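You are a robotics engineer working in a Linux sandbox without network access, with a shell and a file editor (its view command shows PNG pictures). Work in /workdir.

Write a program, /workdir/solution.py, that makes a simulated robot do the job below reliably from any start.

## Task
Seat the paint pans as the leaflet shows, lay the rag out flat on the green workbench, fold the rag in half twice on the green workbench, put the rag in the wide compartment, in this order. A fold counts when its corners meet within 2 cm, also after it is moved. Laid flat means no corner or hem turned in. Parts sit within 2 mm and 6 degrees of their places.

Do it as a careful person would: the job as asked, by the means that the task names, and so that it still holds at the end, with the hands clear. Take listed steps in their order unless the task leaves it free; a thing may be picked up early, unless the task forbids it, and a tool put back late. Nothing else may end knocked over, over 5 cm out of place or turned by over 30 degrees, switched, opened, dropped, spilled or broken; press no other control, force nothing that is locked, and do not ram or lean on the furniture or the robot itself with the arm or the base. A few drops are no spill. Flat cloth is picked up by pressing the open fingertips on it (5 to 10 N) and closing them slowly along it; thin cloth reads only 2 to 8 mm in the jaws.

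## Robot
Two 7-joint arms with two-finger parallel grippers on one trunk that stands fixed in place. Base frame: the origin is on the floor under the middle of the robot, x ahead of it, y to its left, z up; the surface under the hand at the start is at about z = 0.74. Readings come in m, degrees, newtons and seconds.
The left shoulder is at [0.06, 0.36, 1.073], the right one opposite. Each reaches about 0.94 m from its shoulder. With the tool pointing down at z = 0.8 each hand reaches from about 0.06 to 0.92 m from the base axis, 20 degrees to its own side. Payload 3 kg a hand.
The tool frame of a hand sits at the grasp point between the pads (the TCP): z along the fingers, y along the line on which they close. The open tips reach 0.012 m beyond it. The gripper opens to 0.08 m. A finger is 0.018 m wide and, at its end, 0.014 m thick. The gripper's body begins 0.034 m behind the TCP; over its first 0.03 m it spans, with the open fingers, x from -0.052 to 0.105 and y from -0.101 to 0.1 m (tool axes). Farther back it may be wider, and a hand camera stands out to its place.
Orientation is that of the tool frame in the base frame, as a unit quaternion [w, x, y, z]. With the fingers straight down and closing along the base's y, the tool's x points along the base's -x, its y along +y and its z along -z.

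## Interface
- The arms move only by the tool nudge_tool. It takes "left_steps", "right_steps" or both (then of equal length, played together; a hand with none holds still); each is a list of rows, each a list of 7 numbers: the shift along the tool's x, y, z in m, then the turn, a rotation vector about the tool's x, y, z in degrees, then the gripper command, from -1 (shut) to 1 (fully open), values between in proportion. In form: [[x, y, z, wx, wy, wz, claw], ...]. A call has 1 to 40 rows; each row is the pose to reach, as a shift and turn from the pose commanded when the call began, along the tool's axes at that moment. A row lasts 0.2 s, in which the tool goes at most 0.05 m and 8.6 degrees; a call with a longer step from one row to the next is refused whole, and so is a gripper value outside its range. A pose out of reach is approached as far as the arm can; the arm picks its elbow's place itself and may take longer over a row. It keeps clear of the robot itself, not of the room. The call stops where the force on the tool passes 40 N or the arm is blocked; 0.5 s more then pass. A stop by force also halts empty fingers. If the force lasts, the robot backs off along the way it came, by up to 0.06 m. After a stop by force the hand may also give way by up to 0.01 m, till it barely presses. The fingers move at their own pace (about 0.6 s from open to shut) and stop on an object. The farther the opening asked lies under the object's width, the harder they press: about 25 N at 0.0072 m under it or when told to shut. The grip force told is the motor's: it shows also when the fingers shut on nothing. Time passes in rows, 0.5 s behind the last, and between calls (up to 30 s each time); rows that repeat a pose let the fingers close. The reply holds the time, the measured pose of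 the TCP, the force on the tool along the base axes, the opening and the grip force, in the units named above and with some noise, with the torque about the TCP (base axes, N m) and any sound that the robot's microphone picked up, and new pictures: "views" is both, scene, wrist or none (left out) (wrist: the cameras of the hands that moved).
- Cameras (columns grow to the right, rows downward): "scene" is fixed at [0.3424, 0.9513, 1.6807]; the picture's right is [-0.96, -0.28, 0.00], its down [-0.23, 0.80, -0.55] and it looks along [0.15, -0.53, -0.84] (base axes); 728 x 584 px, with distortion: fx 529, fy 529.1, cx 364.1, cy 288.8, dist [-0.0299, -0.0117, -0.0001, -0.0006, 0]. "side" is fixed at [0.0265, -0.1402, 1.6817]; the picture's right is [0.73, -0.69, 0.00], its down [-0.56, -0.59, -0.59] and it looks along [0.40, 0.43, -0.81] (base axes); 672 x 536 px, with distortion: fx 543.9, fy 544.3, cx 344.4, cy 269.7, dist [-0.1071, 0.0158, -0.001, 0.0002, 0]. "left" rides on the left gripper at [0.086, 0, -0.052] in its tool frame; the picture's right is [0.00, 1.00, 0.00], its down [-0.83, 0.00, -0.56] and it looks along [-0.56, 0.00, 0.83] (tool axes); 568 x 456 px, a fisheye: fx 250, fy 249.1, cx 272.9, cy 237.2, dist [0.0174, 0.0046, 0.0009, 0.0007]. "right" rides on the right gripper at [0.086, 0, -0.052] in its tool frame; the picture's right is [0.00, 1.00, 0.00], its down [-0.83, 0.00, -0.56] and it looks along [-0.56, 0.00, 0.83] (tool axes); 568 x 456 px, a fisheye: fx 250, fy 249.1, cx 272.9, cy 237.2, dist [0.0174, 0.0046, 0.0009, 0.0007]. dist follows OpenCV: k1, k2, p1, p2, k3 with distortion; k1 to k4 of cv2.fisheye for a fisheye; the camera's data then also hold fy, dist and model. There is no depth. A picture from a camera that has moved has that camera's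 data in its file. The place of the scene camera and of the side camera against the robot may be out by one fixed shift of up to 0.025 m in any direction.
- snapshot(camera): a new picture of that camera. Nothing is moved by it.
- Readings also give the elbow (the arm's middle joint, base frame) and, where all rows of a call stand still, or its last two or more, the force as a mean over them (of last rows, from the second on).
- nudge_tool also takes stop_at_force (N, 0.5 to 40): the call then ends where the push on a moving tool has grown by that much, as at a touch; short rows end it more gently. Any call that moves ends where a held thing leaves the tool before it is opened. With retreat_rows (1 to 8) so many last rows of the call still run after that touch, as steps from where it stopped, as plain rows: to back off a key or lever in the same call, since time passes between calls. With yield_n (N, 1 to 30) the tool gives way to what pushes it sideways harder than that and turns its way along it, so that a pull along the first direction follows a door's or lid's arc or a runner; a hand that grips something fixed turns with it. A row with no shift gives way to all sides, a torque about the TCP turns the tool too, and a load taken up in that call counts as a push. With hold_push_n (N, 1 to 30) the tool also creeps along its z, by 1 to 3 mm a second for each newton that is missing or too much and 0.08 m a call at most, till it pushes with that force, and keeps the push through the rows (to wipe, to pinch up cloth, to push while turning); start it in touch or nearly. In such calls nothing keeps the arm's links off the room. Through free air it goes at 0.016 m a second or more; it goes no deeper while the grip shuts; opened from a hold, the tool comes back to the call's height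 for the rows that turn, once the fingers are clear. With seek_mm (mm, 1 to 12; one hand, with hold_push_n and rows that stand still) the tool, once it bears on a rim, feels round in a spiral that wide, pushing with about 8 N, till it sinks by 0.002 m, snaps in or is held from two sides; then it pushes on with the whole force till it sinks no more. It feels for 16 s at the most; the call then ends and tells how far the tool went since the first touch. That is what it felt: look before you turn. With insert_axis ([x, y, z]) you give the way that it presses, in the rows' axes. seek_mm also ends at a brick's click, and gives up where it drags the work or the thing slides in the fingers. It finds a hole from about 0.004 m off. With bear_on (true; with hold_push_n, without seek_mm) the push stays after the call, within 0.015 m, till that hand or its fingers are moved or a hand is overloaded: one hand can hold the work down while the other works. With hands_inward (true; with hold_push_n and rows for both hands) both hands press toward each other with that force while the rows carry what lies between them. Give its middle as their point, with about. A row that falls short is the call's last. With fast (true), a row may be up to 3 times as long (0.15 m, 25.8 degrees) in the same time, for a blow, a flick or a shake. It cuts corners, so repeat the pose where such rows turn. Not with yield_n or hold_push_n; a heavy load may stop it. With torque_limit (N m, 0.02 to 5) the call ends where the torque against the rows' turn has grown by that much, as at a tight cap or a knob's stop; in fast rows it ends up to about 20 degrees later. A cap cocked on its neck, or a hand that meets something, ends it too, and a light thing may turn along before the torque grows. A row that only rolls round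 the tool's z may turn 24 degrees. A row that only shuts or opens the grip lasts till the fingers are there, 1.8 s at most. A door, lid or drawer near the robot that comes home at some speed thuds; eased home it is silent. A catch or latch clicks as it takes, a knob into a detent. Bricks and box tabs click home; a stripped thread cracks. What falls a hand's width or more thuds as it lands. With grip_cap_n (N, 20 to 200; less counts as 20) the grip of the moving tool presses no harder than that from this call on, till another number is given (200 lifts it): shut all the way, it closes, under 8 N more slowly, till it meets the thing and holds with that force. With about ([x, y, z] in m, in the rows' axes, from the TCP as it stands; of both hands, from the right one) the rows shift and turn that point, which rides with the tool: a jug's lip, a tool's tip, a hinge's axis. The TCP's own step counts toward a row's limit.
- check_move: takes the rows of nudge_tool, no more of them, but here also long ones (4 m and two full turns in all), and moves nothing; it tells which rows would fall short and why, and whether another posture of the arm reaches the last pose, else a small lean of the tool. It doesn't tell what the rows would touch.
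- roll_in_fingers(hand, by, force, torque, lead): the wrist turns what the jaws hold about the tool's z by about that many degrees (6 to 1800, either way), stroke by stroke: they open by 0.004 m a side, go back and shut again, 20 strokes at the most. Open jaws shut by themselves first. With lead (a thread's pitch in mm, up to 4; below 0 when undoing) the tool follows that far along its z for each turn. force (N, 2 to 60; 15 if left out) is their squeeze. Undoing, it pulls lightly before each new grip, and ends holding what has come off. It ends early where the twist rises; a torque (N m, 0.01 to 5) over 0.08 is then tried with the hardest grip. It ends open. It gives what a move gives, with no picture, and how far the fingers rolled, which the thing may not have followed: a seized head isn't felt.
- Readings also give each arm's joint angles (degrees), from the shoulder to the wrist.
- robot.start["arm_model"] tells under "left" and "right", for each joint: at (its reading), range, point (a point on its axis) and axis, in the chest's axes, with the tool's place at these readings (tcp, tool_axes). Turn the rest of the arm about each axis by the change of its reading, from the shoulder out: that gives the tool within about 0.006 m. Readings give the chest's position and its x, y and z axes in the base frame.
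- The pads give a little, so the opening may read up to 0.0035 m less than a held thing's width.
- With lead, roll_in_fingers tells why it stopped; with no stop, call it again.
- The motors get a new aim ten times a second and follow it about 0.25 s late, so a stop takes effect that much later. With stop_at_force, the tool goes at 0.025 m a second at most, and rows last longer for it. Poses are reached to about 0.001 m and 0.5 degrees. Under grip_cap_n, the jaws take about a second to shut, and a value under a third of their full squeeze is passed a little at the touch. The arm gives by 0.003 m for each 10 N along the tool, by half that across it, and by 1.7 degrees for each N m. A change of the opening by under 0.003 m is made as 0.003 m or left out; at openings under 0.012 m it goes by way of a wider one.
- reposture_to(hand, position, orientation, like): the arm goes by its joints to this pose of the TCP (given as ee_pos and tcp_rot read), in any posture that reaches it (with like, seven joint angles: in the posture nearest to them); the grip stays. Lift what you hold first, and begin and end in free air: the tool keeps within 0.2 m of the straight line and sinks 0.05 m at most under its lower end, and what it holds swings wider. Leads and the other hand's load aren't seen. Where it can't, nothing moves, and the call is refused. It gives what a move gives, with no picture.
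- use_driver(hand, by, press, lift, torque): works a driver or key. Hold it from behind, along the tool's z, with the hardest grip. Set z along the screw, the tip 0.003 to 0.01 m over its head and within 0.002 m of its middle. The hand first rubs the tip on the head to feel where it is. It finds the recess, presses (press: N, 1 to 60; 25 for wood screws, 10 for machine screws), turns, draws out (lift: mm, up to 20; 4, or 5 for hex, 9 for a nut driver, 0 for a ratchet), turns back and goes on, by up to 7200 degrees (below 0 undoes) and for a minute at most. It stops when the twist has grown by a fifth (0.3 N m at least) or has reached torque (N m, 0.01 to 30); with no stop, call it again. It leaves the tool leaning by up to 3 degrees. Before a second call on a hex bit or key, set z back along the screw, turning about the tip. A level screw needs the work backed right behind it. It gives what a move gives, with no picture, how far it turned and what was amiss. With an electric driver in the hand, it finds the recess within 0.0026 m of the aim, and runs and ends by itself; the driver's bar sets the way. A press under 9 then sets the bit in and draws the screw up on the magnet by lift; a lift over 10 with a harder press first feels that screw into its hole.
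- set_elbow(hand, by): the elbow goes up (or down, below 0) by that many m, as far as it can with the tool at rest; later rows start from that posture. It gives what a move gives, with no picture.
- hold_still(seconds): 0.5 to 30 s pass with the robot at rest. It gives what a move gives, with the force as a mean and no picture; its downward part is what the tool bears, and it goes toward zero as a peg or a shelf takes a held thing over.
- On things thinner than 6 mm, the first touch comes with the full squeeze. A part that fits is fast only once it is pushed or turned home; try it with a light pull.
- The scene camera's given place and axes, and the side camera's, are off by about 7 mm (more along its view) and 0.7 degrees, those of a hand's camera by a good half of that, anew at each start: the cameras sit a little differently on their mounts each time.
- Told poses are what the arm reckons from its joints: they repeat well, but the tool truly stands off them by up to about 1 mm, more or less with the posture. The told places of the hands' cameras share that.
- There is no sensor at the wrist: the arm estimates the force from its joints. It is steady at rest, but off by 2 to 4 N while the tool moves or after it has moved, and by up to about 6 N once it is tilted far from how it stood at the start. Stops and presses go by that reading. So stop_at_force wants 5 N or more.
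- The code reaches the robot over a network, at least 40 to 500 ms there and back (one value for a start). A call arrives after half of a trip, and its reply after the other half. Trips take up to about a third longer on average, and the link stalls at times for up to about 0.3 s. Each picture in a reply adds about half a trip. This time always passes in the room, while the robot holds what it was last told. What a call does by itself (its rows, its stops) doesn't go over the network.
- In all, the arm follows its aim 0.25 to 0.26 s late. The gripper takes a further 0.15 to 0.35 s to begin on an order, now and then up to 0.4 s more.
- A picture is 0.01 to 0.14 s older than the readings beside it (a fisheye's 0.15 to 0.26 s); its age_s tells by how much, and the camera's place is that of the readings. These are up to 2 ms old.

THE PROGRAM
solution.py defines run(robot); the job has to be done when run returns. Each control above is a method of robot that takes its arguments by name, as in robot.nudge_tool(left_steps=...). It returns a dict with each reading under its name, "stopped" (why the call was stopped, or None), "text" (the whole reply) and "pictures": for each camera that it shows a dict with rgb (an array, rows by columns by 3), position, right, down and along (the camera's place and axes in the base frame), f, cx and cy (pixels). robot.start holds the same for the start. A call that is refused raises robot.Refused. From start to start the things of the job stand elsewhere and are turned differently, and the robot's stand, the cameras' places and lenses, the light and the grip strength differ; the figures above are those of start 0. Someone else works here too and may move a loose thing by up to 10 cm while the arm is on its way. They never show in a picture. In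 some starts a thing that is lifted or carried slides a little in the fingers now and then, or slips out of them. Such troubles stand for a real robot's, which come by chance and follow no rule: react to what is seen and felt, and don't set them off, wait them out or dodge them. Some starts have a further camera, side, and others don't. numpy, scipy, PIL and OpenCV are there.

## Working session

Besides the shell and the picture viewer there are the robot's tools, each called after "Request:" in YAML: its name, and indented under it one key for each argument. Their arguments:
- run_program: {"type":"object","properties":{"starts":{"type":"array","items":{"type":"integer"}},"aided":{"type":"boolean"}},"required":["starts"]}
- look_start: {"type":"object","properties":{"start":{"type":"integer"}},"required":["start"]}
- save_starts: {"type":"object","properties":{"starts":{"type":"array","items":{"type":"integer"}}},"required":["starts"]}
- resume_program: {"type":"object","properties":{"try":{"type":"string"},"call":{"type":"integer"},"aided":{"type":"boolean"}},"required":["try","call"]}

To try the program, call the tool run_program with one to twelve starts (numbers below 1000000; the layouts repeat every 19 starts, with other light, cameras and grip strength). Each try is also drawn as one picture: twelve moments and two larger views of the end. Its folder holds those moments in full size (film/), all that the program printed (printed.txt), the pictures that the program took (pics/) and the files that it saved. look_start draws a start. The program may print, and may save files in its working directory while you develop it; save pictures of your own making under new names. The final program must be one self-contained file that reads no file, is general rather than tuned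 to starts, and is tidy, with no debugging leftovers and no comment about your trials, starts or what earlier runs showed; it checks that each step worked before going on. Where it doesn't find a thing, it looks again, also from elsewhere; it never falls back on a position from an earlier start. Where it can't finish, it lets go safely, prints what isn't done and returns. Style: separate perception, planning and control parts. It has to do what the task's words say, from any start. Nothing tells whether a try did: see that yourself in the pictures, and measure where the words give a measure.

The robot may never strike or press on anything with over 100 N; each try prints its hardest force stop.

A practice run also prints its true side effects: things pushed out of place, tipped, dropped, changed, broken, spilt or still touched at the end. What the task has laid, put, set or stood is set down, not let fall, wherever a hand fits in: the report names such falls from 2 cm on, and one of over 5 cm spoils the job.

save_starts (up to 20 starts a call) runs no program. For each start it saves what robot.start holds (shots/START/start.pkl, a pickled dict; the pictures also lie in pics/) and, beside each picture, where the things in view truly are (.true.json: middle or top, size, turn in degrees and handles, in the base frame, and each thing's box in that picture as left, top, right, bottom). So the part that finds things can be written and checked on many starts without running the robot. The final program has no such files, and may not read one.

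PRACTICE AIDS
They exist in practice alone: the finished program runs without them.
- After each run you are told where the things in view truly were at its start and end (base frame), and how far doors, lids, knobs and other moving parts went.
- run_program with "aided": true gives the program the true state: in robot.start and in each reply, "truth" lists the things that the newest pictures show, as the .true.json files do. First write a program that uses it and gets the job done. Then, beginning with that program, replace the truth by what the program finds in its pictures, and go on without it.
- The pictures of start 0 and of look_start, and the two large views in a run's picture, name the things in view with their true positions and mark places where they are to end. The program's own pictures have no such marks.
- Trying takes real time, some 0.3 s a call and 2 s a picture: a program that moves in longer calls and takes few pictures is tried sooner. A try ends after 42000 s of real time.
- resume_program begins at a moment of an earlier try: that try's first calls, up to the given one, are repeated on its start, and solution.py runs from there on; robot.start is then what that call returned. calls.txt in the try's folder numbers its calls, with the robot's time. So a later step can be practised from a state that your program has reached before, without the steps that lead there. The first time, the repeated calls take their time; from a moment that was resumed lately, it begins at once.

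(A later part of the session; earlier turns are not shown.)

Request:
run_program:
  starts: [0,3,5,8,9,12,14,17,26,32]
  aided: true

```text
start 0: the program ran to its end; ended at 1227 s after 442 calls; force stops 0; side effects: none; picture: runs/048_start0/film.png
truly, at the start (base frame, m): yellow paint pan middle [0.408, 0.63, 0.756], turned 1.0 degrees; orange paint pan middle [0.345, 0.548, 0.756], turned 3.0 degrees; red paint pan middle [0.401, 0.475, 0.756], turned 6.0 degrees; pink paint pan middle [0.329, 0.401, 0.756], turned 2.0 degrees; purple paint pan middle [0.328, 0.757, 0.756], turned 31.0 degrees; blue paint pan middle [0.397, 0.383, 0.756], turned 150.0 degrees; teal paint pan middle [0.408, 0.548, 0.756], turned -3.0 degrees; green paint pan middle [0.321, 0.486, 0.756], turned 91.0 degrees; brown paint pan middle [0.306, 0.652, 0.751], turned -179.0 degrees; black paint pan middle [0.417, 0.722, 0.756], turned -11.0 degrees; rag middle [0.475, 0.019, 0.766], its own corners [[0.517, 0.039, 0.741], [0.443, 0.127, 0.742], [0.529, 0.08, 0.78], [0.473, -0.075, 0.741]], 19% lying open; green workbench top [0.707, 0.518, 0.74], turned 90.0 degrees; wide compartment top [0.577, 0.642, 0.755], turned 90.0 degrees
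truly, at the end (base frame, m): yellow paint pan middle [0.408, 0.63, 0.756], turned 1.0 degrees; orange paint pan middle [0.345, 0.548, 0.756], turned 3.0 degrees; red paint pan middle [0.401, 0.475, 0.756], turned 6.0 degrees; pink paint pan middle [0.329, 0.401, 0.756], turned 2.0 degrees; purple paint pan middle [0.328, 0.757, 0.756], turned 31.0 degrees; blue paint pan middle [0.397, 0.383, 0.756], turned 150.0 degrees; teal paint pan middle [0.408, 0.548, 0.756], turned -3.0 degrees; green paint pan middle [0.321, 0.486, 0.756], turned 91.0 degrees; brown paint pan middle [0.306, 0.652, 0.751], turned -179.0 degrees; black paint pan middle [0.417, 0.722, 0.756], turned -11.0 degrees; rag middle [0.562, 0.657, 0.765], its own corners [[0.492, 0.729, 0.757], [0.499, 0.733, 0.757], [0.5, 0.721, 0.77], [0.496, 0.729, 0.759]], 24% lying open; green workbench top [0.707, 0.518, 0.74], turned 90.0 degrees; wide compartment top [0.577, 0.642, 0.755], turned 90.0 degrees

start 3: the program ran to its end; ended at 1005 s after 368 calls; force stops 1, the hardest at 40 N; side effects: none; picture: runs/048_start3/film.png
truly, at the start (base frame, m): yellow paint pan middle [0.358, 0.63, 0.756], turned 1.0 degrees; orange paint pan middle [0.261, 0.528, 0.754], turned 137.0 degrees; red paint pan middle [0.358, 0.466, 0.756], turned 0.0 degrees; pink paint pan middle [0.258, 0.408, 0.751], turned -179.0 degrees; purple paint pan middle [0.279, 0.675, 0.756], turned 11.0 degrees; blue paint pan middle [0.319, 0.38, 0.756], turned -174.0 degrees; teal paint pan middle [0.346, 0.535, 0.756], turned 19.0 degrees; green paint pan middle [0.295, 0.466, 0.756], turned -1.0 degrees; brown paint pan middle [0.284, 0.591, 0.756], turned 123.0 degrees; black paint pan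 middle [0.37, 0.746, 0.756], turned -3.0 degrees; rag middle [0.409, 0.065, 0.765], its own corners [[0.459, 0.087, 0.744], [0.407, 0.179, 0.741], [0.473, 0.113, 0.772], [0.418, -0.047, 0.741]], 20% lying open; green workbench top [0.657, 0.518, 0.74], turned 90.0 degrees; wide compartment top [0.527, 0.641, 0.755], turned 90.0 degrees; paint board middle [0.465, 0.548, 0.75], turned -90.0 degrees; sketch box middle [0.527, 0.548, 0.761], turned -90.0 degrees; blue t-shirt middle [0.715, -0.329, 0.735], its own corners (two of the hem, then the upper outer ends) [[0.72, -0.248, 0.702], [0.738, -0.324, 0.701], [0.617, -0.345, 0.701], [0.788, -0.268, 0.703]], the middle of its top edge [0.662, -0.421, 0.702], 17% lying open
truly, at the end (base frame, m): yellow paint pan middle [0.358, 0.63, 0.756], turned 1.0 degrees; orange paint pan middle [0.261, 0.528, 0.754], turned 137.0 degrees; red paint pan middle [0.358, 0.466, 0.756], turned 0.0 degrees; pink paint pan middle [0.258, 0.408, 0.751], turned -179.0 degrees; purple paint pan middle [0.279, 0.675, 0.756], turned 11.0 degrees; blue paint pan middle [0.319, 0.38, 0.756], turned -174.0 degrees; teal paint pan middle [0.346, 0.535, 0.756], turned 19.0 degrees; green paint pan middle [0.295, 0.466, 0.756], turned -1.0 degrees; brown paint pan middle [0.284, 0.591, 0.756], turned 123.0 degrees; black paint pan middle [0.37, 0.746, 0.756], turned -3.0 degrees; rag middle [0.513, 0.645, 0.761], its own corners [[0.449, 0.72, 0.763], [0.445, 0.724, 0.764], [0.444, 0.725, 0.76], [0.45, 0.728, 0.758]], 26% lying open; green workbench top [0.657, 0.518, 0.74], turned 90.0 degrees; wide compartment top [0.527, 0.641, 0.755], turned 90.0 degrees; paint leaflet middle [0.805, 0.434, 0.873], turned -85.0 degrees

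start 5: the program ran to its end; ended at 359 s after 143 calls; force stops 0; side effects: none; picture: runs/048_start5/film.png
truly, at the start (base frame, m): yellow paint pan middle [0.408, 0.73, 0.756], turned 1.0 degrees; orange paint pan middle [0.361, 0.651, 0.756], turned -3.0 degrees; red paint pan middle [0.408, 0.566, 0.756], turned 0.0 degrees; pink paint pan middle [0.307, 0.489, 0.753], turned 128.0 degrees; purple paint pan middle [0.335, 0.851, 0.756], turned -179.0 degrees; blue paint pan middle [0.408, 0.484, 0.756], turned 3.0 degrees; teal paint pan middle [0.408, 0.648, 0.756], turned -3.0 degrees; green paint pan middle [0.345, 0.566, 0.756], turned -1.0 degrees; brown paint pan middle [0.311, 0.763, 0.753], turned -22.0 degrees; black paint pan middle [0.409, 0.859, 0.756], turned -35.0 degrees; rag middle [0.544, 0.139, 0.765], its own corners [[0.593, 0.138, 0.741], [0.554, 0.255, 0.754], [0.568, 0.145, 0.792], [0.53, 0.005, 0.741]], 23% lying open; green workbench top [0.707, 0.618, 0.74], turned 90.0 degrees; wide compartment top [0.577, 0.742, 0.755], turned 90.0 degrees; paint board middle [0.515, 0.648, 0.75], turned -90.0 degrees; sketch box middle [0.577, 0.648, 0.761], turned -90.0 degrees; blue t-shirt middle [0.765, -0.229, 0.735], its own corners (two of the hem, then the upper outer ends) [[0.77, -0.148, 0.702], [0.788, -0.224, 0.701], [0.667, -0.245, 0.701], [0.838, -0.168, 0.703]], the middle of its top edge [0.712, -0.321, 0.702], 17% lying open
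truly, at the end (base frame, m): yellow paint pan middle [0.408, 0.73, 0.756], turned 1.0 degrees; orange paint pan middle [0.361, 0.651, 0.756], turned -3.0 degrees; red paint pan middle [0.408, 0.566, 0.756], turned 0.0 degrees; pink paint pan middle [0.307, 0.489, 0.753], turned 128.0 degrees; purple paint pan middle [0.335, 0.851, 0.756], turned -179.0 degrees; blue paint pan middle [0.408, 0.484, 0.756], turned 3.0 degrees; teal paint pan middle [0.408, 0.648, 0.756], turned -3.0 degrees; green paint pan middle [0.345, 0.566, 0.756], turned -1.0 degrees; brown paint pan middle [0.311, 0.763, 0.753], turned -22.0 degrees; black paint pan middle [0.409, 0.859, 0.756], turned -35.0 degrees; rag middle [0.565, 0.753, 0.762], its own corners [[0.495, 0.816, 0.762], [0.49, 0.821, 0.759], [0.488, 0.822, 0.757], [0.489, 0.824, 0.756]], 25% lying open; green workbench top [0.707, 0.618, 0.74], turned 90.0 degrees; wide compartment top [0.577, 0.742, 0.755], turned 90.0 degrees

start 8: the program ran to its end; ended at 3469 s after 1166 calls; force stops 1, the hardest at 53 N; side effects: none; picture: runs/048_start8/film.png
truly, at the start (base frame, m): yellow paint pan middle [0.36, 0.608, 0.756], turned 86.0 degrees; orange paint pan middle [0.295, 0.498, 0.756], turned 3.0 degrees; red paint pan middle [0.358, 0.416, 0.756], turned 0.0 degrees; pink paint pan middle [0.295, 0.334, 0.756], turned 2.0 degrees; purple paint pan middle [0.261, 0.642, 0.754], turned 108.0 degrees; blue paint pan middle [0.358, 0.334, 0.756], turned 3.0 degrees; teal paint pan middle [0.362, 0.481, 0.756], turned 106.0 degrees; green paint pan middle [0.273, 0.419, 0.756], turned 75.0 degrees; brown paint pan middle [0.272, 0.567, 0.756], turned -100.0 degrees; black paint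 pan middle [0.294, 0.709, 0.756], turned -126.0 degrees; rag middle [0.52, -0.003, 0.766], its own corners [[0.584, 0.018, 0.749], [0.508, 0.092, 0.75], [0.579, 0.038, 0.804], [0.539, -0.109, 0.741]], 20% lying open; green workbench top [0.657, 0.468, 0.74], turned 90.0 degrees; wide compartment top [0.527, 0.591, 0.755], turned 90.0 degrees
truly, at the end (base frame, m): yellow paint pan middle [0.36, 0.608, 0.756], turned 86.0 degrees; orange paint pan middle [0.295, 0.498, 0.756], turned 3.0 degrees; red paint pan middle [0.358, 0.416, 0.756], turned 0.0 degrees; pink paint pan middle [0.295, 0.334, 0.756], turned 2.0 degrees; purple paint pan middle [0.261, 0.642, 0.754], turned 108.0 degrees; blue paint pan middle [0.358, 0.334, 0.756], turned 3.0 degrees; teal paint pan middle [0.362, 0.481, 0.756], turned 106.0 degrees; green paint pan middle [0.273, 0.419, 0.756], turned 75.0 degrees; brown paint pan middle [0.272, 0.567, 0.756], turned -100.0 degrees; black paint pan middle [0.294, 0.709, 0.756], turned -126.0 degrees; rag middle [0.552, -0.033, 0.743], its own corners [[0.388, 0.118, 0.744], [0.401, -0.182, 0.749], [0.71, -0.187, 0.747], [0.68, 0.102, 0.751]], 94% lying open; green workbench top [0.657, 0.468, 0.74], turned 90.0 degrees; wide compartment top [0.527, 0.591, 0.755], turned 90.0 degrees; blue t-shirt middle [0.715, -0.379, 0.735], its own corners (two of the hem, then the upper outer ends) [[0.72, -0.298, 0.702], [0.738, -0.374, 0.701], [0.617, -0.395, 0.701], [0.788, -0.318, 0.703]], the middle of its top edge [0.662, -0.471, 0.702], 17% lying open; sketch box middle [0.527, 0.498, 0.761], turned -90.0 degrees; paint board middle [0.465, 0.498, 0.75], turned -90.0 degrees

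start 9: the program ran to its end; ended at 735 s after 240 calls; force stops 0; side effects: none; picture: runs/048_start9/film.png
truly, at the start (base frame, m): yellow paint pan middle [0.358, 0.68, 0.756], turned 1.0 degrees; orange paint pan middle [0.351, 0.761, 0.756], turned -89.0 degrees; red paint pan middle [0.358, 0.516, 0.756], turned 0.0 degrees; pink paint pan middle [0.295, 0.434, 0.756], turned 2.0 degrees; purple paint pan middle [0.261, 0.806, 0.753], turned -17.0 degrees; blue paint pan middle [0.358, 0.434, 0.756], turned 3.0 degrees; teal paint pan middle [0.343, 0.617, 0.756], turned -92.0 degrees; green paint pan middle [0.294, 0.5, 0.756], turned 37.0 degrees; brown paint pan middle [0.295, 0.68, 0.756], turned 0.0 degrees; black paint pan middle [0.358, 0.817, 0.756], turned -84.0 degrees; rag middle [0.504, 0.161, 0.765], its own corners [[0.563, 0.161, 0.755], [0.488, 0.246, 0.756], [0.531, 0.177, 0.814], [0.497, 0.041, 0.741]], 22% lying open; green workbench top [0.657, 0.568, 0.74], turned 90.0 degrees; wide compartment top [0.527, 0.691, 0.755], turned 90.0 degrees
truly, at the end (base frame, m): yellow paint pan middle [0.358, 0.68, 0.756], turned 1.0 degrees; orange paint pan middle [0.351, 0.761, 0.756], turned -89.0 degrees; red paint pan middle [0.358, 0.516, 0.756], turned 0.0 degrees; pink paint pan middle [0.295, 0.434, 0.756], turned 2.0 degrees; purple paint pan middle [0.261, 0.806, 0.753], turned -17.0 degrees; blue paint pan middle [0.358, 0.434, 0.756], turned 3.0 degrees; teal paint pan middle [0.343, 0.617, 0.756], turned -92.0 degrees; green paint pan middle [0.294, 0.5, 0.756], turned 37.0 degrees; brown paint pan middle [0.295, 0.68, 0.756], turned 0.0 degrees; black paint pan middle [0.358, 0.817, 0.756],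 turned -84.0 degrees; rag middle [0.516, 0.701, 0.763], its own corners [[0.46, 0.781, 0.76], [0.453, 0.775, 0.762], [0.446, 0.787, 0.756], [0.45, 0.785, 0.758]], 26% lying open; green workbench top [0.657, 0.568, 0.74], turned 90.0 degrees; wide compartment top [0.527, 0.691, 0.755], turned 90.0 degrees

start 12: the program ran to its end; ended at 1041 s after 370 calls; force stops 1, the hardest at 40 N; side effects: none; picture: runs/048_start12/film.png
truly, at the start (base frame, m): yellow paint pan middle [0.351, 0.723, 0.756], turned -44.0 degrees; orange paint pan middle [0.295, 0.648, 0.756], turned 3.0 degrees; red paint pan middle [0.358, 0.566, 0.756], turned 0.0 degrees; pink paint pan middle [0.295, 0.484, 0.756], turned 2.0 degrees; purple paint pan middle [0.254, 0.855, 0.747], turned 180.0 degrees; blue paint pan middle [0.373, 0.497, 0.756], turned 12.0 degrees; teal paint pan middle [0.356, 0.619, 0.756], turned -99.0 degrees; green paint pan middle [0.295, 0.566, 0.756], turned -1.0 degrees; brown paint pan middle [0.261, 0.717, 0.753], turned 37.0 degrees; black paint pan middle [0.328, 0.861, 0.756], turned 180.0 degrees; rag middle [0.463, 0.134, 0.766], its own corners [[0.511, 0.163, 0.745], [0.444, 0.236, 0.741], [0.508, 0.188, 0.777], [0.481, 0.026, 0.741]], 19% lying open; green workbench top [0.657, 0.618, 0.74], turned 90.0 degrees; wide compartment top [0.527, 0.741, 0.755], turned 90.0 degrees; blue t-shirt middle [0.715, -0.229, 0.735], its own corners (two of the hem, then the upper outer ends) [[0.72, -0.148, 0.702], [0.738, -0.224, 0.701], [0.617, -0.245, 0.701], [0.788, -0.168, 0.703]], the middle of its top edge [0.662, -0.321, 0.702], 17% lying open
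truly, at the end (base frame, m): yellow paint pan middle [0.351, 0.723, 0.756], turned -44.0 degrees; orange paint pan middle [0.295, 0.648, 0.756], turned 3.0 degrees; red paint pan middle [0.358, 0.566, 0.756], turned 0.0 degrees; pink paint pan middle [0.295, 0.484, 0.756], turned 2.0 degrees; purple paint pan middle [0.254, 0.855, 0.747], turned 180.0 degrees; blue paint pan middle [0.373, 0.497, 0.756], turned 12.0 degrees; teal paint pan middle [0.356, 0.619, 0.756], turned -99.0 degrees; green paint pan middle [0.295, 0.566, 0.756], turned -1.0 degrees; brown paint pan middle [0.261, 0.717, 0.753], turned 37.0 degrees; black paint pan middle [0.328, 0.861, 0.756], turned 180.0 degrees; rag middle [0.515, 0.756, 0.764], its own corners [[0.444, 0.822, 0.763], [0.444, 0.824, 0.759], [0.452, 0.817, 0.775], [0.448, 0.815, 0.77]], 24% lying open; green workbench top [0.657, 0.618, 0.74], turned 90.0 degrees; wide compartment top [0.527, 0.741, 0.755], turned 90.0 degrees; paint leaflet middle [0.795, 0.576, 0.873], turned -85.0 degrees

start 14: the program ran to its end; ended at 699 s after 246 calls; force stops 1, the hardest at 69 N; side effects: none; picture: runs/048_start14/film.png
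truly, at the start (base frame, m): yellow paint pan middle [0.351, 0.71, 0.756], turned 91.0 degrees; orange paint pan middle [0.293, 0.787, 0.756], turned -102.0 degrees; red paint pan middle [0.358, 0.577, 0.756], turned 90.0 degrees; pink paint pan middle [0.295, 0.484, 0.756], turned 2.0 degrees; purple paint pan middle [0.259, 0.86, 0.753], turned 108.0 degrees; blue paint pan middle [0.358, 0.484, 0.756], turned 3.0 degrees; teal paint pan middle [0.358, 0.648, 0.756], turned -3.0 degrees; green paint pan middle [0.258, 0.567, 0.753], turned 57.0 degrees; brown paint pan middle [0.295, 0.73, 0.756], turned 0.0 degrees; black paint pan middle [0.368, 0.83, 0.756], turned 96.0 degrees; rag middle [0.469, 0.101, 0.763], its own corners [[0.512, 0.124, 0.741], [0.423, 0.209, 0.752], [0.482, 0.105, 0.788], [0.483, -0.026, 0.741]], 25% lying open; green workbench top [0.657, 0.618, 0.74], turned 90.0 degrees; wide compartment top [0.527, 0.742, 0.755], turned 90.0 degrees; paint board middle [0.465, 0.648, 0.75], turned -90.0 degrees; sketch box middle [0.527, 0.648, 0.761], turned -90.0 degrees
truly, at the end (base frame, m): yellow paint pan middle [0.351, 0.71, 0.756], turned 91.0 degrees; orange paint pan middle [0.293, 0.787, 0.756], turned -102.0 degrees; red paint pan middle [0.358, 0.577, 0.756], turned 90.0 degrees; pink paint pan middle [0.295, 0.484, 0.756], turned 2.0 degrees; purple paint pan middle [0.259, 0.86, 0.753], turned 108.0 degrees; blue paint pan middle [0.358, 0.484, 0.756], turned 3.0 degrees; teal paint pan middle [0.358, 0.648, 0.756], turned -3.0 degrees; green paint pan middle [0.258, 0.567, 0.753], turned 57.0 degrees; brown paint pan middle [0.295, 0.73, 0.756], turned 0.0 degrees; black paint pan middle [0.368, 0.83, 0.756], turned 96.0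 degrees; rag middle [0.521, 0.742, 0.763], its own corners [[0.45, 0.818, 0.765], [0.45, 0.818, 0.758], [0.447, 0.821, 0.756], [0.462, 0.814, 0.773]], 25% lying open; green workbench top [0.657, 0.618, 0.74], turned 90.0 degrees; wide compartment top [0.527, 0.742, 0.755], turned 90.0 degrees; paint leaflet middle [0.799, 0.593, 0.873], turned -89.0 degrees

start 17: the program ran to its end; ended at 569 s after 208 calls; force stops 0; side effects: none; picture: runs/048_start17/film.png
truly, at the start (base frame, m): yellow paint pan middle [0.458, 0.68, 0.756], turned 1.0 degrees; orange paint pan middle [0.395, 0.598, 0.756], turned 3.0 degrees; red paint pan middle [0.458, 0.516, 0.756], turned 0.0 degrees; pink paint pan middle [0.365, 0.439, 0.755], turned 68.0 degrees; purple paint pan middle [0.405, 0.795, 0.756], turned 77.0 degrees; blue paint pan middle [0.458, 0.434, 0.756], turned 3.0 degrees; teal paint pan middle [0.458, 0.598, 0.756], turned -3.0 degrees; green paint pan middle [0.36, 0.519, 0.752], turned 180.0 degrees; brown paint pan middle [0.361, 0.705, 0.753], turned -27.0 degrees; black paint pan middle [0.458, 0.762, 0.756], turned -2.0 degrees; rag middle [0.51, 0.124, 0.768], its own corners [[0.561, 0.139, 0.743], [0.503, 0.202, 0.76], [0.581, 0.139, 0.794], [0.533, 0.0, 0.741]], 21% lying open; green workbench top [0.757, 0.568, 0.74], turned 90.0 degrees; wide compartment top [0.627, 0.691, 0.755], turned 90.0 degrees; paint board middle [0.565, 0.598, 0.75], turned -90.0 degrees; sketch box middle [0.627, 0.598, 0.761], turned -90.0 degrees
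truly, at the end (base frame, m): yellow paint pan middle [0.458, 0.68, 0.756], turned 1.0 degrees; orange paint pan middle [0.395, 0.598, 0.756], turned 3.0 degrees; red paint pan middle [0.458, 0.516, 0.756], turned 0.0 degrees; pink paint pan middle [0.365, 0.439, 0.755], turned 68.0 degrees; purple paint pan middle [0.405, 0.795, 0.756], turned 77.0 degrees; blue paint pan middle [0.458, 0.434, 0.756], turned 3.0 degrees; teal paint pan middle [0.458, 0.598, 0.756], turned -3.0 degrees; green paint pan middle [0.36, 0.519, 0.752], turned 180.0 degrees; brown paint pan middle [0.361, 0.705, 0.753], turned -27.0 degrees; black paint pan middle [0.458, 0.762, 0.756], turned -2.0 degrees; rag middle [0.612, 0.698, 0.765], its own corners [[0.545, 0.784, 0.756], [0.552, 0.765, 0.765], [0.544, 0.767, 0.764], [0.55, 0.786, 0.756]], 24% lying open; green workbench top [0.757, 0.568, 0.74], turned 90.0 degrees; wide compartment top [0.627, 0.691, 0.755], turned 90.0 degrees

start 26: the program ran to its end; ended at 445 s after 178 calls; force stops 0; side effects: none; picture: runs/048_start26/film.png
truly, at the start (base frame, m): yellow paint pan middle [0.404, 0.643, 0.756], turned 103.0 degrees; orange paint pan middle [0.351, 0.557, 0.756], turned -175.0 degrees; red paint pan middle [0.408, 0.466, 0.756], turned 0.0 degrees; pink paint pan middle [0.345, 0.384, 0.756], turned 2.0 degrees; purple paint pan middle [0.323, 0.745, 0.756], turned 81.0 degrees; blue paint pan middle [0.408, 0.384, 0.756], turned 3.0 degrees; teal paint pan middle [0.408, 0.548, 0.756], turned -3.0 degrees; green paint pan middle [0.345, 0.466, 0.756], turned -1.0 degrees; brown paint pan middle [0.314, 0.685, 0.754], turned -35.0 degrees; black paint pan middle [0.336, 0.614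, 0.756], turned -92.0 degrees; rag middle [0.537, 0.063, 0.766], its own corners [[0.587, 0.079, 0.743], [0.516, 0.135, 0.741], [0.585, 0.131, 0.791], [0.545, -0.049, 0.741]], 20% lying open; green workbench top [0.707, 0.518, 0.74], turned 90.0 degrees; wide compartment top [0.577, 0.641, 0.755], turned 90.0 degrees; paint board middle [0.515, 0.548, 0.75], turned -90.0 degrees; sketch box middle [0.577, 0.548, 0.761], turned -90.0 degrees
truly, at the end (base frame, m): yellow paint pan middle [0.404, 0.643, 0.756], turned 103.0 degrees; orange paint pan middle [0.351, 0.557, 0.756], turned -175.0 degrees; red paint pan middle [0.408, 0.466, 0.756], turned 0.0 degrees; pink paint pan middle [0.345, 0.384, 0.756], turned 2.0 degrees; purple paint pan middle [0.323, 0.745, 0.756], turned 81.0 degrees; blue paint pan middle [0.408, 0.384, 0.756], turned 3.0 degrees; teal paint pan middle [0.408, 0.548, 0.756], turned -3.0 degrees; green paint pan middle [0.345, 0.466, 0.756], turned -1.0 degrees; brown paint pan middle [0.314, 0.685, 0.754], turned -35.0 degrees; black paint pan middle [0.336, 0.614, 0.756], turned -92.0 degrees; rag middle [0.564, 0.656, 0.765], its own corners [[0.483, 0.723, 0.758], [0.486, 0.722, 0.76], [0.489, 0.711, 0.761], [0.493, 0.727, 0.758]], 24% lying open; green workbench top [0.707, 0.518, 0.74], turned 90.0 degrees; wide compartment top [0.577, 0.641, 0.755], turned 90.0 degrees

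start 32: the program ran to its end; ended at 439 s after 163 calls; force stops 0; side effects: none; picture: runs/048_start32/film.png
truly, at the start (base frame, m): yellow paint pan middle [0.358, 0.68, 0.756], turned 1.0 degrees; orange paint pan middle [0.295, 0.598, 0.756], turned 3.0 degrees; red paint pan middle [0.358, 0.516, 0.756], turned 0.0 degrees; pink paint pan middle [0.295, 0.434, 0.756], turned 2.0 degrees; purple paint pan middle [0.293, 0.816, 0.756], turned 74.0 degrees; blue paint pan middle [0.358, 0.434, 0.756], turned 3.0 degrees; teal paint pan middle [0.365, 0.582, 0.756], turned 50.0 degrees; green paint pan middle [0.281, 0.516, 0.756], turned 76.0 degrees; brown paint pan middle [0.249, 0.643, 0.747], turned -179.0 degrees; black paint pan middle [0.358, 0.762, 0.756], turned -2.0 degrees; rag middle [0.483, 0.084, 0.768], its own corners [[0.53, 0.105, 0.743], [0.457, 0.174, 0.741], [0.527, 0.156, 0.792], [0.473, -0.025, 0.741]], 20% lying open; green workbench top [0.657, 0.568, 0.74], turned 90.0 degrees; wide compartment top [0.527, 0.692, 0.755], turned 90.0 degrees; blue t-shirt middle [0.715, -0.279, 0.735], its own corners (two of the hem, then the upper outer ends) [[0.72, -0.198, 0.702], [0.738, -0.274, 0.701], [0.617, -0.295, 0.701], [0.788, -0.218, 0.703]], the middle of its top edge [0.663, -0.37, 0.702], 17% lying open
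truly, at the end (base frame, m): yellow paint pan middle [0.358, 0.68, 0.756], turned 1.0 degrees; orange paint pan middle [0.295, 0.598, 0.756], turned 3.0 degrees; red paint pan middle [0.358, 0.516, 0.756], turned 0.0 degrees; pink paint pan middle [0.295, 0.434, 0.756], turned 2.0 degrees; purple paint pan middle [0.293, 0.816, 0.756], turned 74.0 degrees; blue paint pan middle [0.358, 0.434, 0.756], turned 3.0 degrees; teal paint pan middle [0.365, 0.582, 0.756], turned 50.0 degrees; green paint pan middle [0.281, 0.516, 0.756], turned 76.0 degrees; brown paint pan middle [0.249, 0.643, 0.747], turned -179.0 degrees; black paint pan middle [0.358, 0.762, 0.756], turned -2.0 degrees; rag middle [0.519, 0.695, 0.764], its own corners [[0.442, 0.766, 0.756], [0.454, 0.762, 0.762], [0.447, 0.767, 0.759], [0.449, 0.773, 0.756]], 24% lying open; green workbench top [0.657, 0.568, 0.74], turned 90.0 degrees; wide compartment top [0.527, 0.692, 0.755], turned 90.0 degrees; paint leaflet middle [0.777, 0.536, 0.873], turned -89.0 degrees
```

```bash
cd /workdir; for d in runs/048_*; do echo "## $d lays $(grep -c 'plan ' $d/log.txt) slides $(grep -c ' slide' $d/log.txt)"; grep -E "==|L2|L4|arc|take|stopped|LOST|FAILED" $d/log.txt | grep -v "cut gap\|== DONE" | sed -E 's/ +/ /g; s/size //; s/ t [0-9]+$//' | cut -c1-150 | head -24; done
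```

```text
## runs/048_start0 lays 16 slides 8
[63] == flat [-1. -0.]
[75] look 4 L2 0.51 [157 318 157 315] gap 8 x [616 614 609 610] y [-144 171 174 -142] z [6 2 1 1] top 15
[91] take True right [ 475 -194] yaw -0.0 w 2.8
[93] arc far 92 span 316 gap 26 x [519 524 519 514] y [-210 89 92 -224] z [34 2 1 13] top 34
[98] look 6 L4 0.25 [149 154 159 154] gap 21 x [518 523 518 518] y [124 126 128 113] z [10 2 1 15] top 22
[115] take False left [ 411 -194] yaw 1.4 w 79.4
[132] take False left [ 412 -194] yaw 1.4 w 80.1
[142] == SETBACK the folded rag could not be taken up
[154] stopped: in row 5 (right hand): the force on the tool changed by as much as was asked; the 
[199] LOST [2.4, 0.0]
[200] LOST [2.4, 0.0]
[216] stopped: in row 5 (right hand): the force on the tool changed by as much as was asked; the 
[233] stopped: in row 4 (right hand): the force on the tool changed by as much as was asked; the 
[370] == flat [1. 0.]
[382] look 28 L2 0.51 [156 319 158 315] gap 22 x [558 577 562 556] y [-141 -132 175 171] z [18 12 1 11] top 18
[396] take True right [ 475 -194] yaw 0.2 w 2.8
[398] arc far 91 span 317 gap 16 x [427 441 431 424] y [-221 -215 89 86] z [28 23 1 11] top 30
[403] look 30 L4 0.25 [154 158 156 161] gap 17 x [430 436 433 424] y [124 112 125 124] z [5 7 1 4] top 21
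[419] take True left [ 407 -194] yaw -1.5 w 5.3
[426] == stowed 32 L4 0.16 [133 97 158 118] gap 18 x [492 499 500 496] y [729 733 721 729] z [17 17 30 19] top 51 
[426] == SETBACK the rag does not lie folded in the compartment
[440] == UNFINISHED the rag was not found on the workbench
## runs/048_start12 lays 21 slides 2
[39] stopped: in row 3 (left hand): the force on the tool passed its limit at 40 N (the readings
[65] APPROACH FAILED [('left', '[598 230 759] y-165', '[604 231 838] y-167'), ('right', '[417 221 759] y2', '[417 221 830] y2')]
[78] stopped: in row 4 (right hand): the force on the tool changed by as much as was asked; the 
[89] APPROACH FAILED [('left', '[591 219 759] y-165', '[595 218 836] y-167'), ('right', '[413 215 759] y-5', '[414 215 830] y-5')]
[102] stopped: in row 3 (right hand): the force on the tool changed by as much as was asked; the 
[115] stopped: in row 16 (left hand): the arm was blocked (arm near the other arm); the commanded
[115] APPROACH FAILED [('left', '[601 223 759] y-163', '[626 225 867] y-172'), ('right', '[426 215 759] y4', '[403 214 866] y2')]
[128] stopped: in row 3 (left hand): the force on the tool changed by as much as was asked; the c
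[141] APPROACH FAILED [('left', '[602 216 759] y-167', '[618 216 851] y-172'), ('right', '[443 214 759] y5', '[432 214 845] y4')]
[175] stopped: in row 3 (right hand): the force on the tool changed by as much as was asked; the 
[233] stopped: in row 5 (right hand): the force on the tool changed by as much as was asked; the 
[252] stopped: in row 4 (right hand): the force on the tool changed by as much as was asked; the 
[267] stopped: in row 3 (right hand): the force on the tool changed by as much as was asked; the 
[302] == flat [ 1. -0.]
[314] look 22 L2 0.49 [152 318 160 315] gap 19 x [554 556 554 562] y [-44 -43 274 262] z [ 2 1 5 18] top 18
[330] take True right [423 -95] yaw -0.2 w 2.7
[332] arc far 191 span 316 gap 20 x [378 381 379 388] y [-112 -119 190 179] z [31 19 5 19] top 31
[337] look 24 L4 0.25 [152 157 155 160] gap 14 x [378 380 382 385] y [220 216 224 222] z [15 16 5 10] top 18
[353] take True left [356 -95] yaw -0.2 w 6.6
[360] == stowed 26 L4 0.17 [149 95 156 119] gap 19 x [444 444 452 448] y [822 824 817 815] z [23 19 35 30] top 50 
[360] == SETBACK the rag does not lie folded in the compartment
[368] == UNFINISHED the rag lies out of reach
## runs/048_start14 lays 9 slides 3
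[40] stopped: in row 3 (right hand): the force on the tool changed by as much as was asked; the 
[57] stopped: in row 5 (right hand): the force on the tool changed by as much as was asked; the 
[74] stopped: in row 4 (left hand): the force on the tool changed by as much as was asked; the c
[91] stopped: in row 4 (left hand): the force on the tool changed by as much as was asked; the c
[108] stopped: in row 3 (left hand): the force on the tool changed by as much as was asked; the c
[123] stopped: in row 2 (left hand): the held thing left the tool; the commanded pose is now the 
[123] LOST [0.0, 2.8]
[124] LOST [2.8, 0.0]
[140] stopped: in row 5 (left hand): the force on the tool changed by as much as was asked; the c
[167] stopped: in row 7 (left hand): the force on the tool passed its limit at 69 N (the readings
[179] == flat [-1. 0.]
[191] look 11 L2 0.51 [318 156 316 156] gap 7 x [614 608 606 610] y [264 -42 -49 268] z [5 1 1 1] top 14
[207] take True right [424 -95] yaw -0.6 w 2.8
[209] arc far 185 span 317 gap 8 x [472 463 463 468] y [ 182 -125 -129 187] z [ 5 12 11 1] top 28
[214] look 13 L4 0.25 [155 155 159 152] gap 19 x [472 468 466 468] y [205 198 200 208] z [ 5 17 17 1] top 17
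[229] take True left [365 -95] yaw 1.8 w 7.1
[236] == stowed 15 L4 0.17 [151 121 149 108] gap 24 x [450 450 447 462] y [818 818 821 814] z [25 18 16 33] top 37 
[236] == SETBACK the rag does not lie folded in the compartment
[244] == UNFINISHED the rag lies out of reach
## runs/048_start17 lays 6 slides 4
[25] stopped: in row 12 (left hand): the force on the tool changed by as much as was asked; the 
[53] stopped: in row 7 (left hand): the force on the tool changed by as much as was asked; the c
[68] stopped: in row 3 (left hand): the force on the tool changed by as much as was asked; the c
[85] stopped: in row 3 (right hand): the force on the tool changed by as much as was asked; the 
[131] == flat [-1. 0.]
[147] look 9 L2 0.50 [156 311 155 313] gap 18 x [614 615 617 611] y [-93 222 220 -75] z [1 1 3 3] top 17
[163] take True right [ 525 -144] yaw 0.5 w 2.9
[165] arc far 140 span 312 gap 15 x [564 569 570 562] y [-174 138 135 -160] z [17 1 4 11] top 30
[170] look 11 L4 0.25 [153 150 160 160] gap 24 x [559 568 570 559] y [148 143 140 136] z [23 1 3 17] top 41
[185] take True left [ 462 -144] yaw 4.3 w 4.7
[192] == stowed 13 L4 0.23 [159 169 125 142] gap 23 x [545 552 544 550] y [784 765 767 786] z [16 25 24 16] top 49 
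[192] == SETBACK the rag does not lie folded in the compartment
[206] == UNFINISHED the rag was not found on the workbench
## runs/048_start26 lays 5 slides 3
[25] stopped: in row 10 (right hand): the force on the tool changed by as much as was asked; the
[106] == flat [1. 0.]
[118] look 7 L2 0.51 [158 314 158 316] gap 8 x [556 554 562 561] y [-141 174 175 -139] z [6 1 1 3] top 15
[132] take True right [ 475 -195] yaw 0.1 w 2.6
[134] arc far 88 span 315 gap 8 x [425 423 431 432] y [-220 87 88 -218] z [26 1 2 22] top 29
[139] look 9 L4 0.25 [157 157 156 156] gap 13 x [425 423 432 429] y [101 100 101 90] z [3 1 1 6] top 31
[155] take True left [ 405 -195] yaw -1.4 w 4.6
[162] == stowed 11 L4 0.23 [137 152 149 138] gap 17 x [483 486 489 493] y [723 722 711 727] z [18 20 21 18] top 46 
[162] == SETBACK the rag does not lie folded in the compartment
[176] == UNFINISHED the rag was not found on the workbench
## runs/048_start3 lays 13 slides 7
[25] stopped: in row 16 (right hand): the force on the tool changed by as much as was asked; the
[48] == flat [1. 0.]
[60] look 3 L2 0.49 [310 157 312 154] gap 18 x [555 557 559 552] y [-140 175 168 -139] z [ 1 1 17 5] top 18
[74] take True right [ 423 -195] yaw -0.5 w 2.7
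[76] arc far 90 span 311 gap 17 x [382 380 382 379] y [-223 88 82 -223] z [16 1 17 18] top 25
[81] look 5 L4 0.24 [162 151 140 159] gap 25 x [384 380 377 374] y [106 88 82 101] z [5 1 2 1] top 32
[81] == SETBACK the second fold is not true
[93] stopped: in row 5 (right hand): the force on the tool changed by as much as was asked; the 
[112] stopped: in row 4 (left hand): the force on the tool changed by as much as was asked; the c
[125] stopped: in row 7 (left hand): the force on the tool passed its limit at 40 N (the readings
[142] stopped: in row 5 (right hand): the held thing left the tool; the commanded pose is now the
[142] LOST [2.4, 0.0]
[143] LOST [2.4, 0.0]
[154] stopped: in row 18 (left hand): the arm was blocked (arm near the other arm); the commanded
[154] APPROACH FAILED [('left', '[704 21 759] y-196', '[720 20 871] y-191'), ('right', '[500 56 759] y9', '[484 58 873] y-5')]
[182] stopped: in row 2 (right hand): the held thing left the tool; the commanded pose is now the
[182] LOST [1.9, 0.0]
[183] LOST [1.9, 0.0]
[216] stopped: in row 3 (right hand): the force on the tool changed by as much as was asked; the 
[231] stopped: in row 3 (right hand): the force on the tool changed by as much as was asked; the 
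[302] == flat [1. 0.]
[314] look 22 L2 0.51 [158 317 158 318] gap 7 x [558 551 551 556] y [ 172 173 -139 -138] z [ 2 1 12 8] top 12
[328] take True right [ 422 -195] yaw -0.3 w 2.7
[330] arc far 89 span 317 gap 17 x [382 375 376 385] y [ 85 86 -209 -213] z [ 1 1 32 18] top 32
## runs/048_start32 lays 4 slides 3
[27] stopped: in row 11 (right hand): the force on the tool changed by as much as was asked; the
[42] stopped: in row 2 (right hand): the held thing left the tool; the commanded pose is now the
[42] LOST [2.9, 0.0]
[43] LOST [2.9, 0.0]
[60] stopped: in row 7 (left hand): the force on the tool changed by as much as was asked; the c
[97] == flat [ 1. -0.]
[109] look 6 L2 0.50 [319 156 318 156] gap 6 x [555 553 549 549] y [-95 221 224 -93] z [1 1 2 1] top 15
[123] take True right [ 422 -144] yaw -0.7 w 2.7
[125] arc far 142 span 318 gap 5 x [385 378 374 381] y [-171 140 142 -170] z [19 1 2 16] top 26
[130] look 8 L4 0.25 [162 158 156 155] gap 16 x [387 379 376 381] y [161 158 160 155] z [14 1 3 15] top 31
[146] take True left [ 360 -143] yaw -0.6 w 4.8
[153] == stowed 10 L4 0.17 [113 135 116 151] gap 14 x [442 454 447 449] y [766 762 767 773] z [16 22 19 16] top 41 
[153] == SETBACK the rag does not lie folded in the compartment
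[161] == UNFINISHED the rag lies out of reach
## runs/048_start5 lays 4 slides 2
[49] stopped: in row 6 (right hand): the force on the tool changed by as much as was asked; the 
[71] == flat [ 1. -0.]
[83] look 5 L2 0.50 [316 157 318 152] gap 5 x [559 554 549 554] y [275 274 -42 -41] z [1 1 2 1] top 17
[97] take True right [473 -95] yaw -0.4 w 2.9
[99] arc far 191 span 317 gap 5 x [431 426 428 431] y [ 190 189 -123 -122] z [ 1 1 18 16] top 26
[104] look 7 L4 0.24 [154 160 154 154] gap 9 x [432 427 428 432] y [216 217 215 210] z [1 2 4 6] top 27
[120] take True left [407 -95] yaw -1.0 w 7.7
[127] == stowed 9 L4 0.23 [119 145 158 153] gap 12 x [495 490 488 489] y [816 821 822 824] z [22 19 17 16] top 45 
[127] == SETBACK the rag does not lie folded in the compartment
[141] == UNFINISHED the rag was not found on the workbench
## runs/048_start8 lays 55 slides 15
[25] stopped: in row 7 (right hand): the force on the tool changed by as much as was asked; the 
[91] == flat [ 1. -0.]
[103] look 6 L2 0.51 [313 158 320 160] gap 9 x [552 552 561 557] y [ 123 -191 -192 119] z [3 2 1 1] top 17
[117] take True right [ 426 -244] yaw -0.0 w 2.6
[119] arc far 39 span 316 gap 9 x [374 381 388 379] y [ 38 -275 -274 35] z [ 3 21 15 1] top 28
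[126] look 8 L4 0.25 [157 157 157 155] gap 15 x [374 379 387 379] y [38 39 34 35] z [ 3 4 10 1] top 34
[141] take False left [ 360 -244] yaw -0.8 w 80.0
[148] take False left [ 360 -244] yaw -0.8 w 80.0
[155] take False left [ 360 -244] yaw -0.8 w 80.0
[162] take False left [ 361 -244] yaw -0.3 w 80.0
[165] == SETBACK the folded rag could not be taken up
[171] APPROACH FAILED [('left', '[ 291 -171 760] y-0', '[ 272 -172 851] y-1'), ('right', '[ 432 -174 760] y179', '[ 439 -174 839] y179')]
[197] stopped: in row 12 (right hand): the force on the tool changed by as much as was asked; the
[277] == flat [-1. 0.]
[289] look 23 L2 0.51 [160 313 158 314] gap 24 x [610 599 617 614] y [ 129 -172 -188 122] z [1 1 2 8] top 13
[303] take True right [ 426 -244] yaw 0.2 w 2.6
[305] arc far 39 span 314 gap 25 x [472 455 469 476] y [ 38 -268 -278 31] z [ 1 3 21 10] top 30
[310] look 25 L4 0.25 [153 153 159 159] gap 33 x [472 457 469 476] y [56 34 61 52] z [ 1 20 6 5] top 29
[324] take False left [ 362 -244] yaw 0.9 w 80.0
[338] take False left [ 364 -244] yaw 0.9 w 80.0
[348] == SETBACK the folded rag could not be taken up
[354] APPROACH FAILED [('left', '[ 290 -171 760] y0', '[ 268 -171 855] y1'), ('right', '[ 432 -169 760] y182', '[ 432 -168 829] y182')]
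[380] stopped: in row 6 (left hand): the force on the tool changed by as much as was asked; the c
[418] == flat [ 1. -0.]
## runs/048_start9 lays 9 slides 3
[27] stopped: in row 10 (left hand): the force on the tool changed by as much as was asked; the 
[165] == flat [-1. 0.]
[177] look 11 L2 0.50 [155 316 154 320] gap 11 x [601 610 611 616] y [231 226 -87 -83] z [5 1 1 3] top 15
[193] take True right [ 424 -145] yaw -0.1 w 2.9
[195] arc far 139 span 318 gap 11 x [465 474 466 470] y [ 140 135 -174 -172] z [ 5 1 17 19] top 27
[200] look 13 L4 0.25 [156 156 159 158] gap 10 x [466 474 469 472] y [140 135 136 138] z [3 1 5 3] top 18
[215] take True left [ 358 -145] yaw 0.5 w 6.5
[222] == stowed 15 L4 0.18 [118 153 104 165] gap 16 x [460 453 446 450] y [781 775 787 785] z [20 22 16 18] top 35 
[222] == SETBACK the rag does not lie folded in the compartment
[238] == UNFINISHED the rag was not found on the workbench
```

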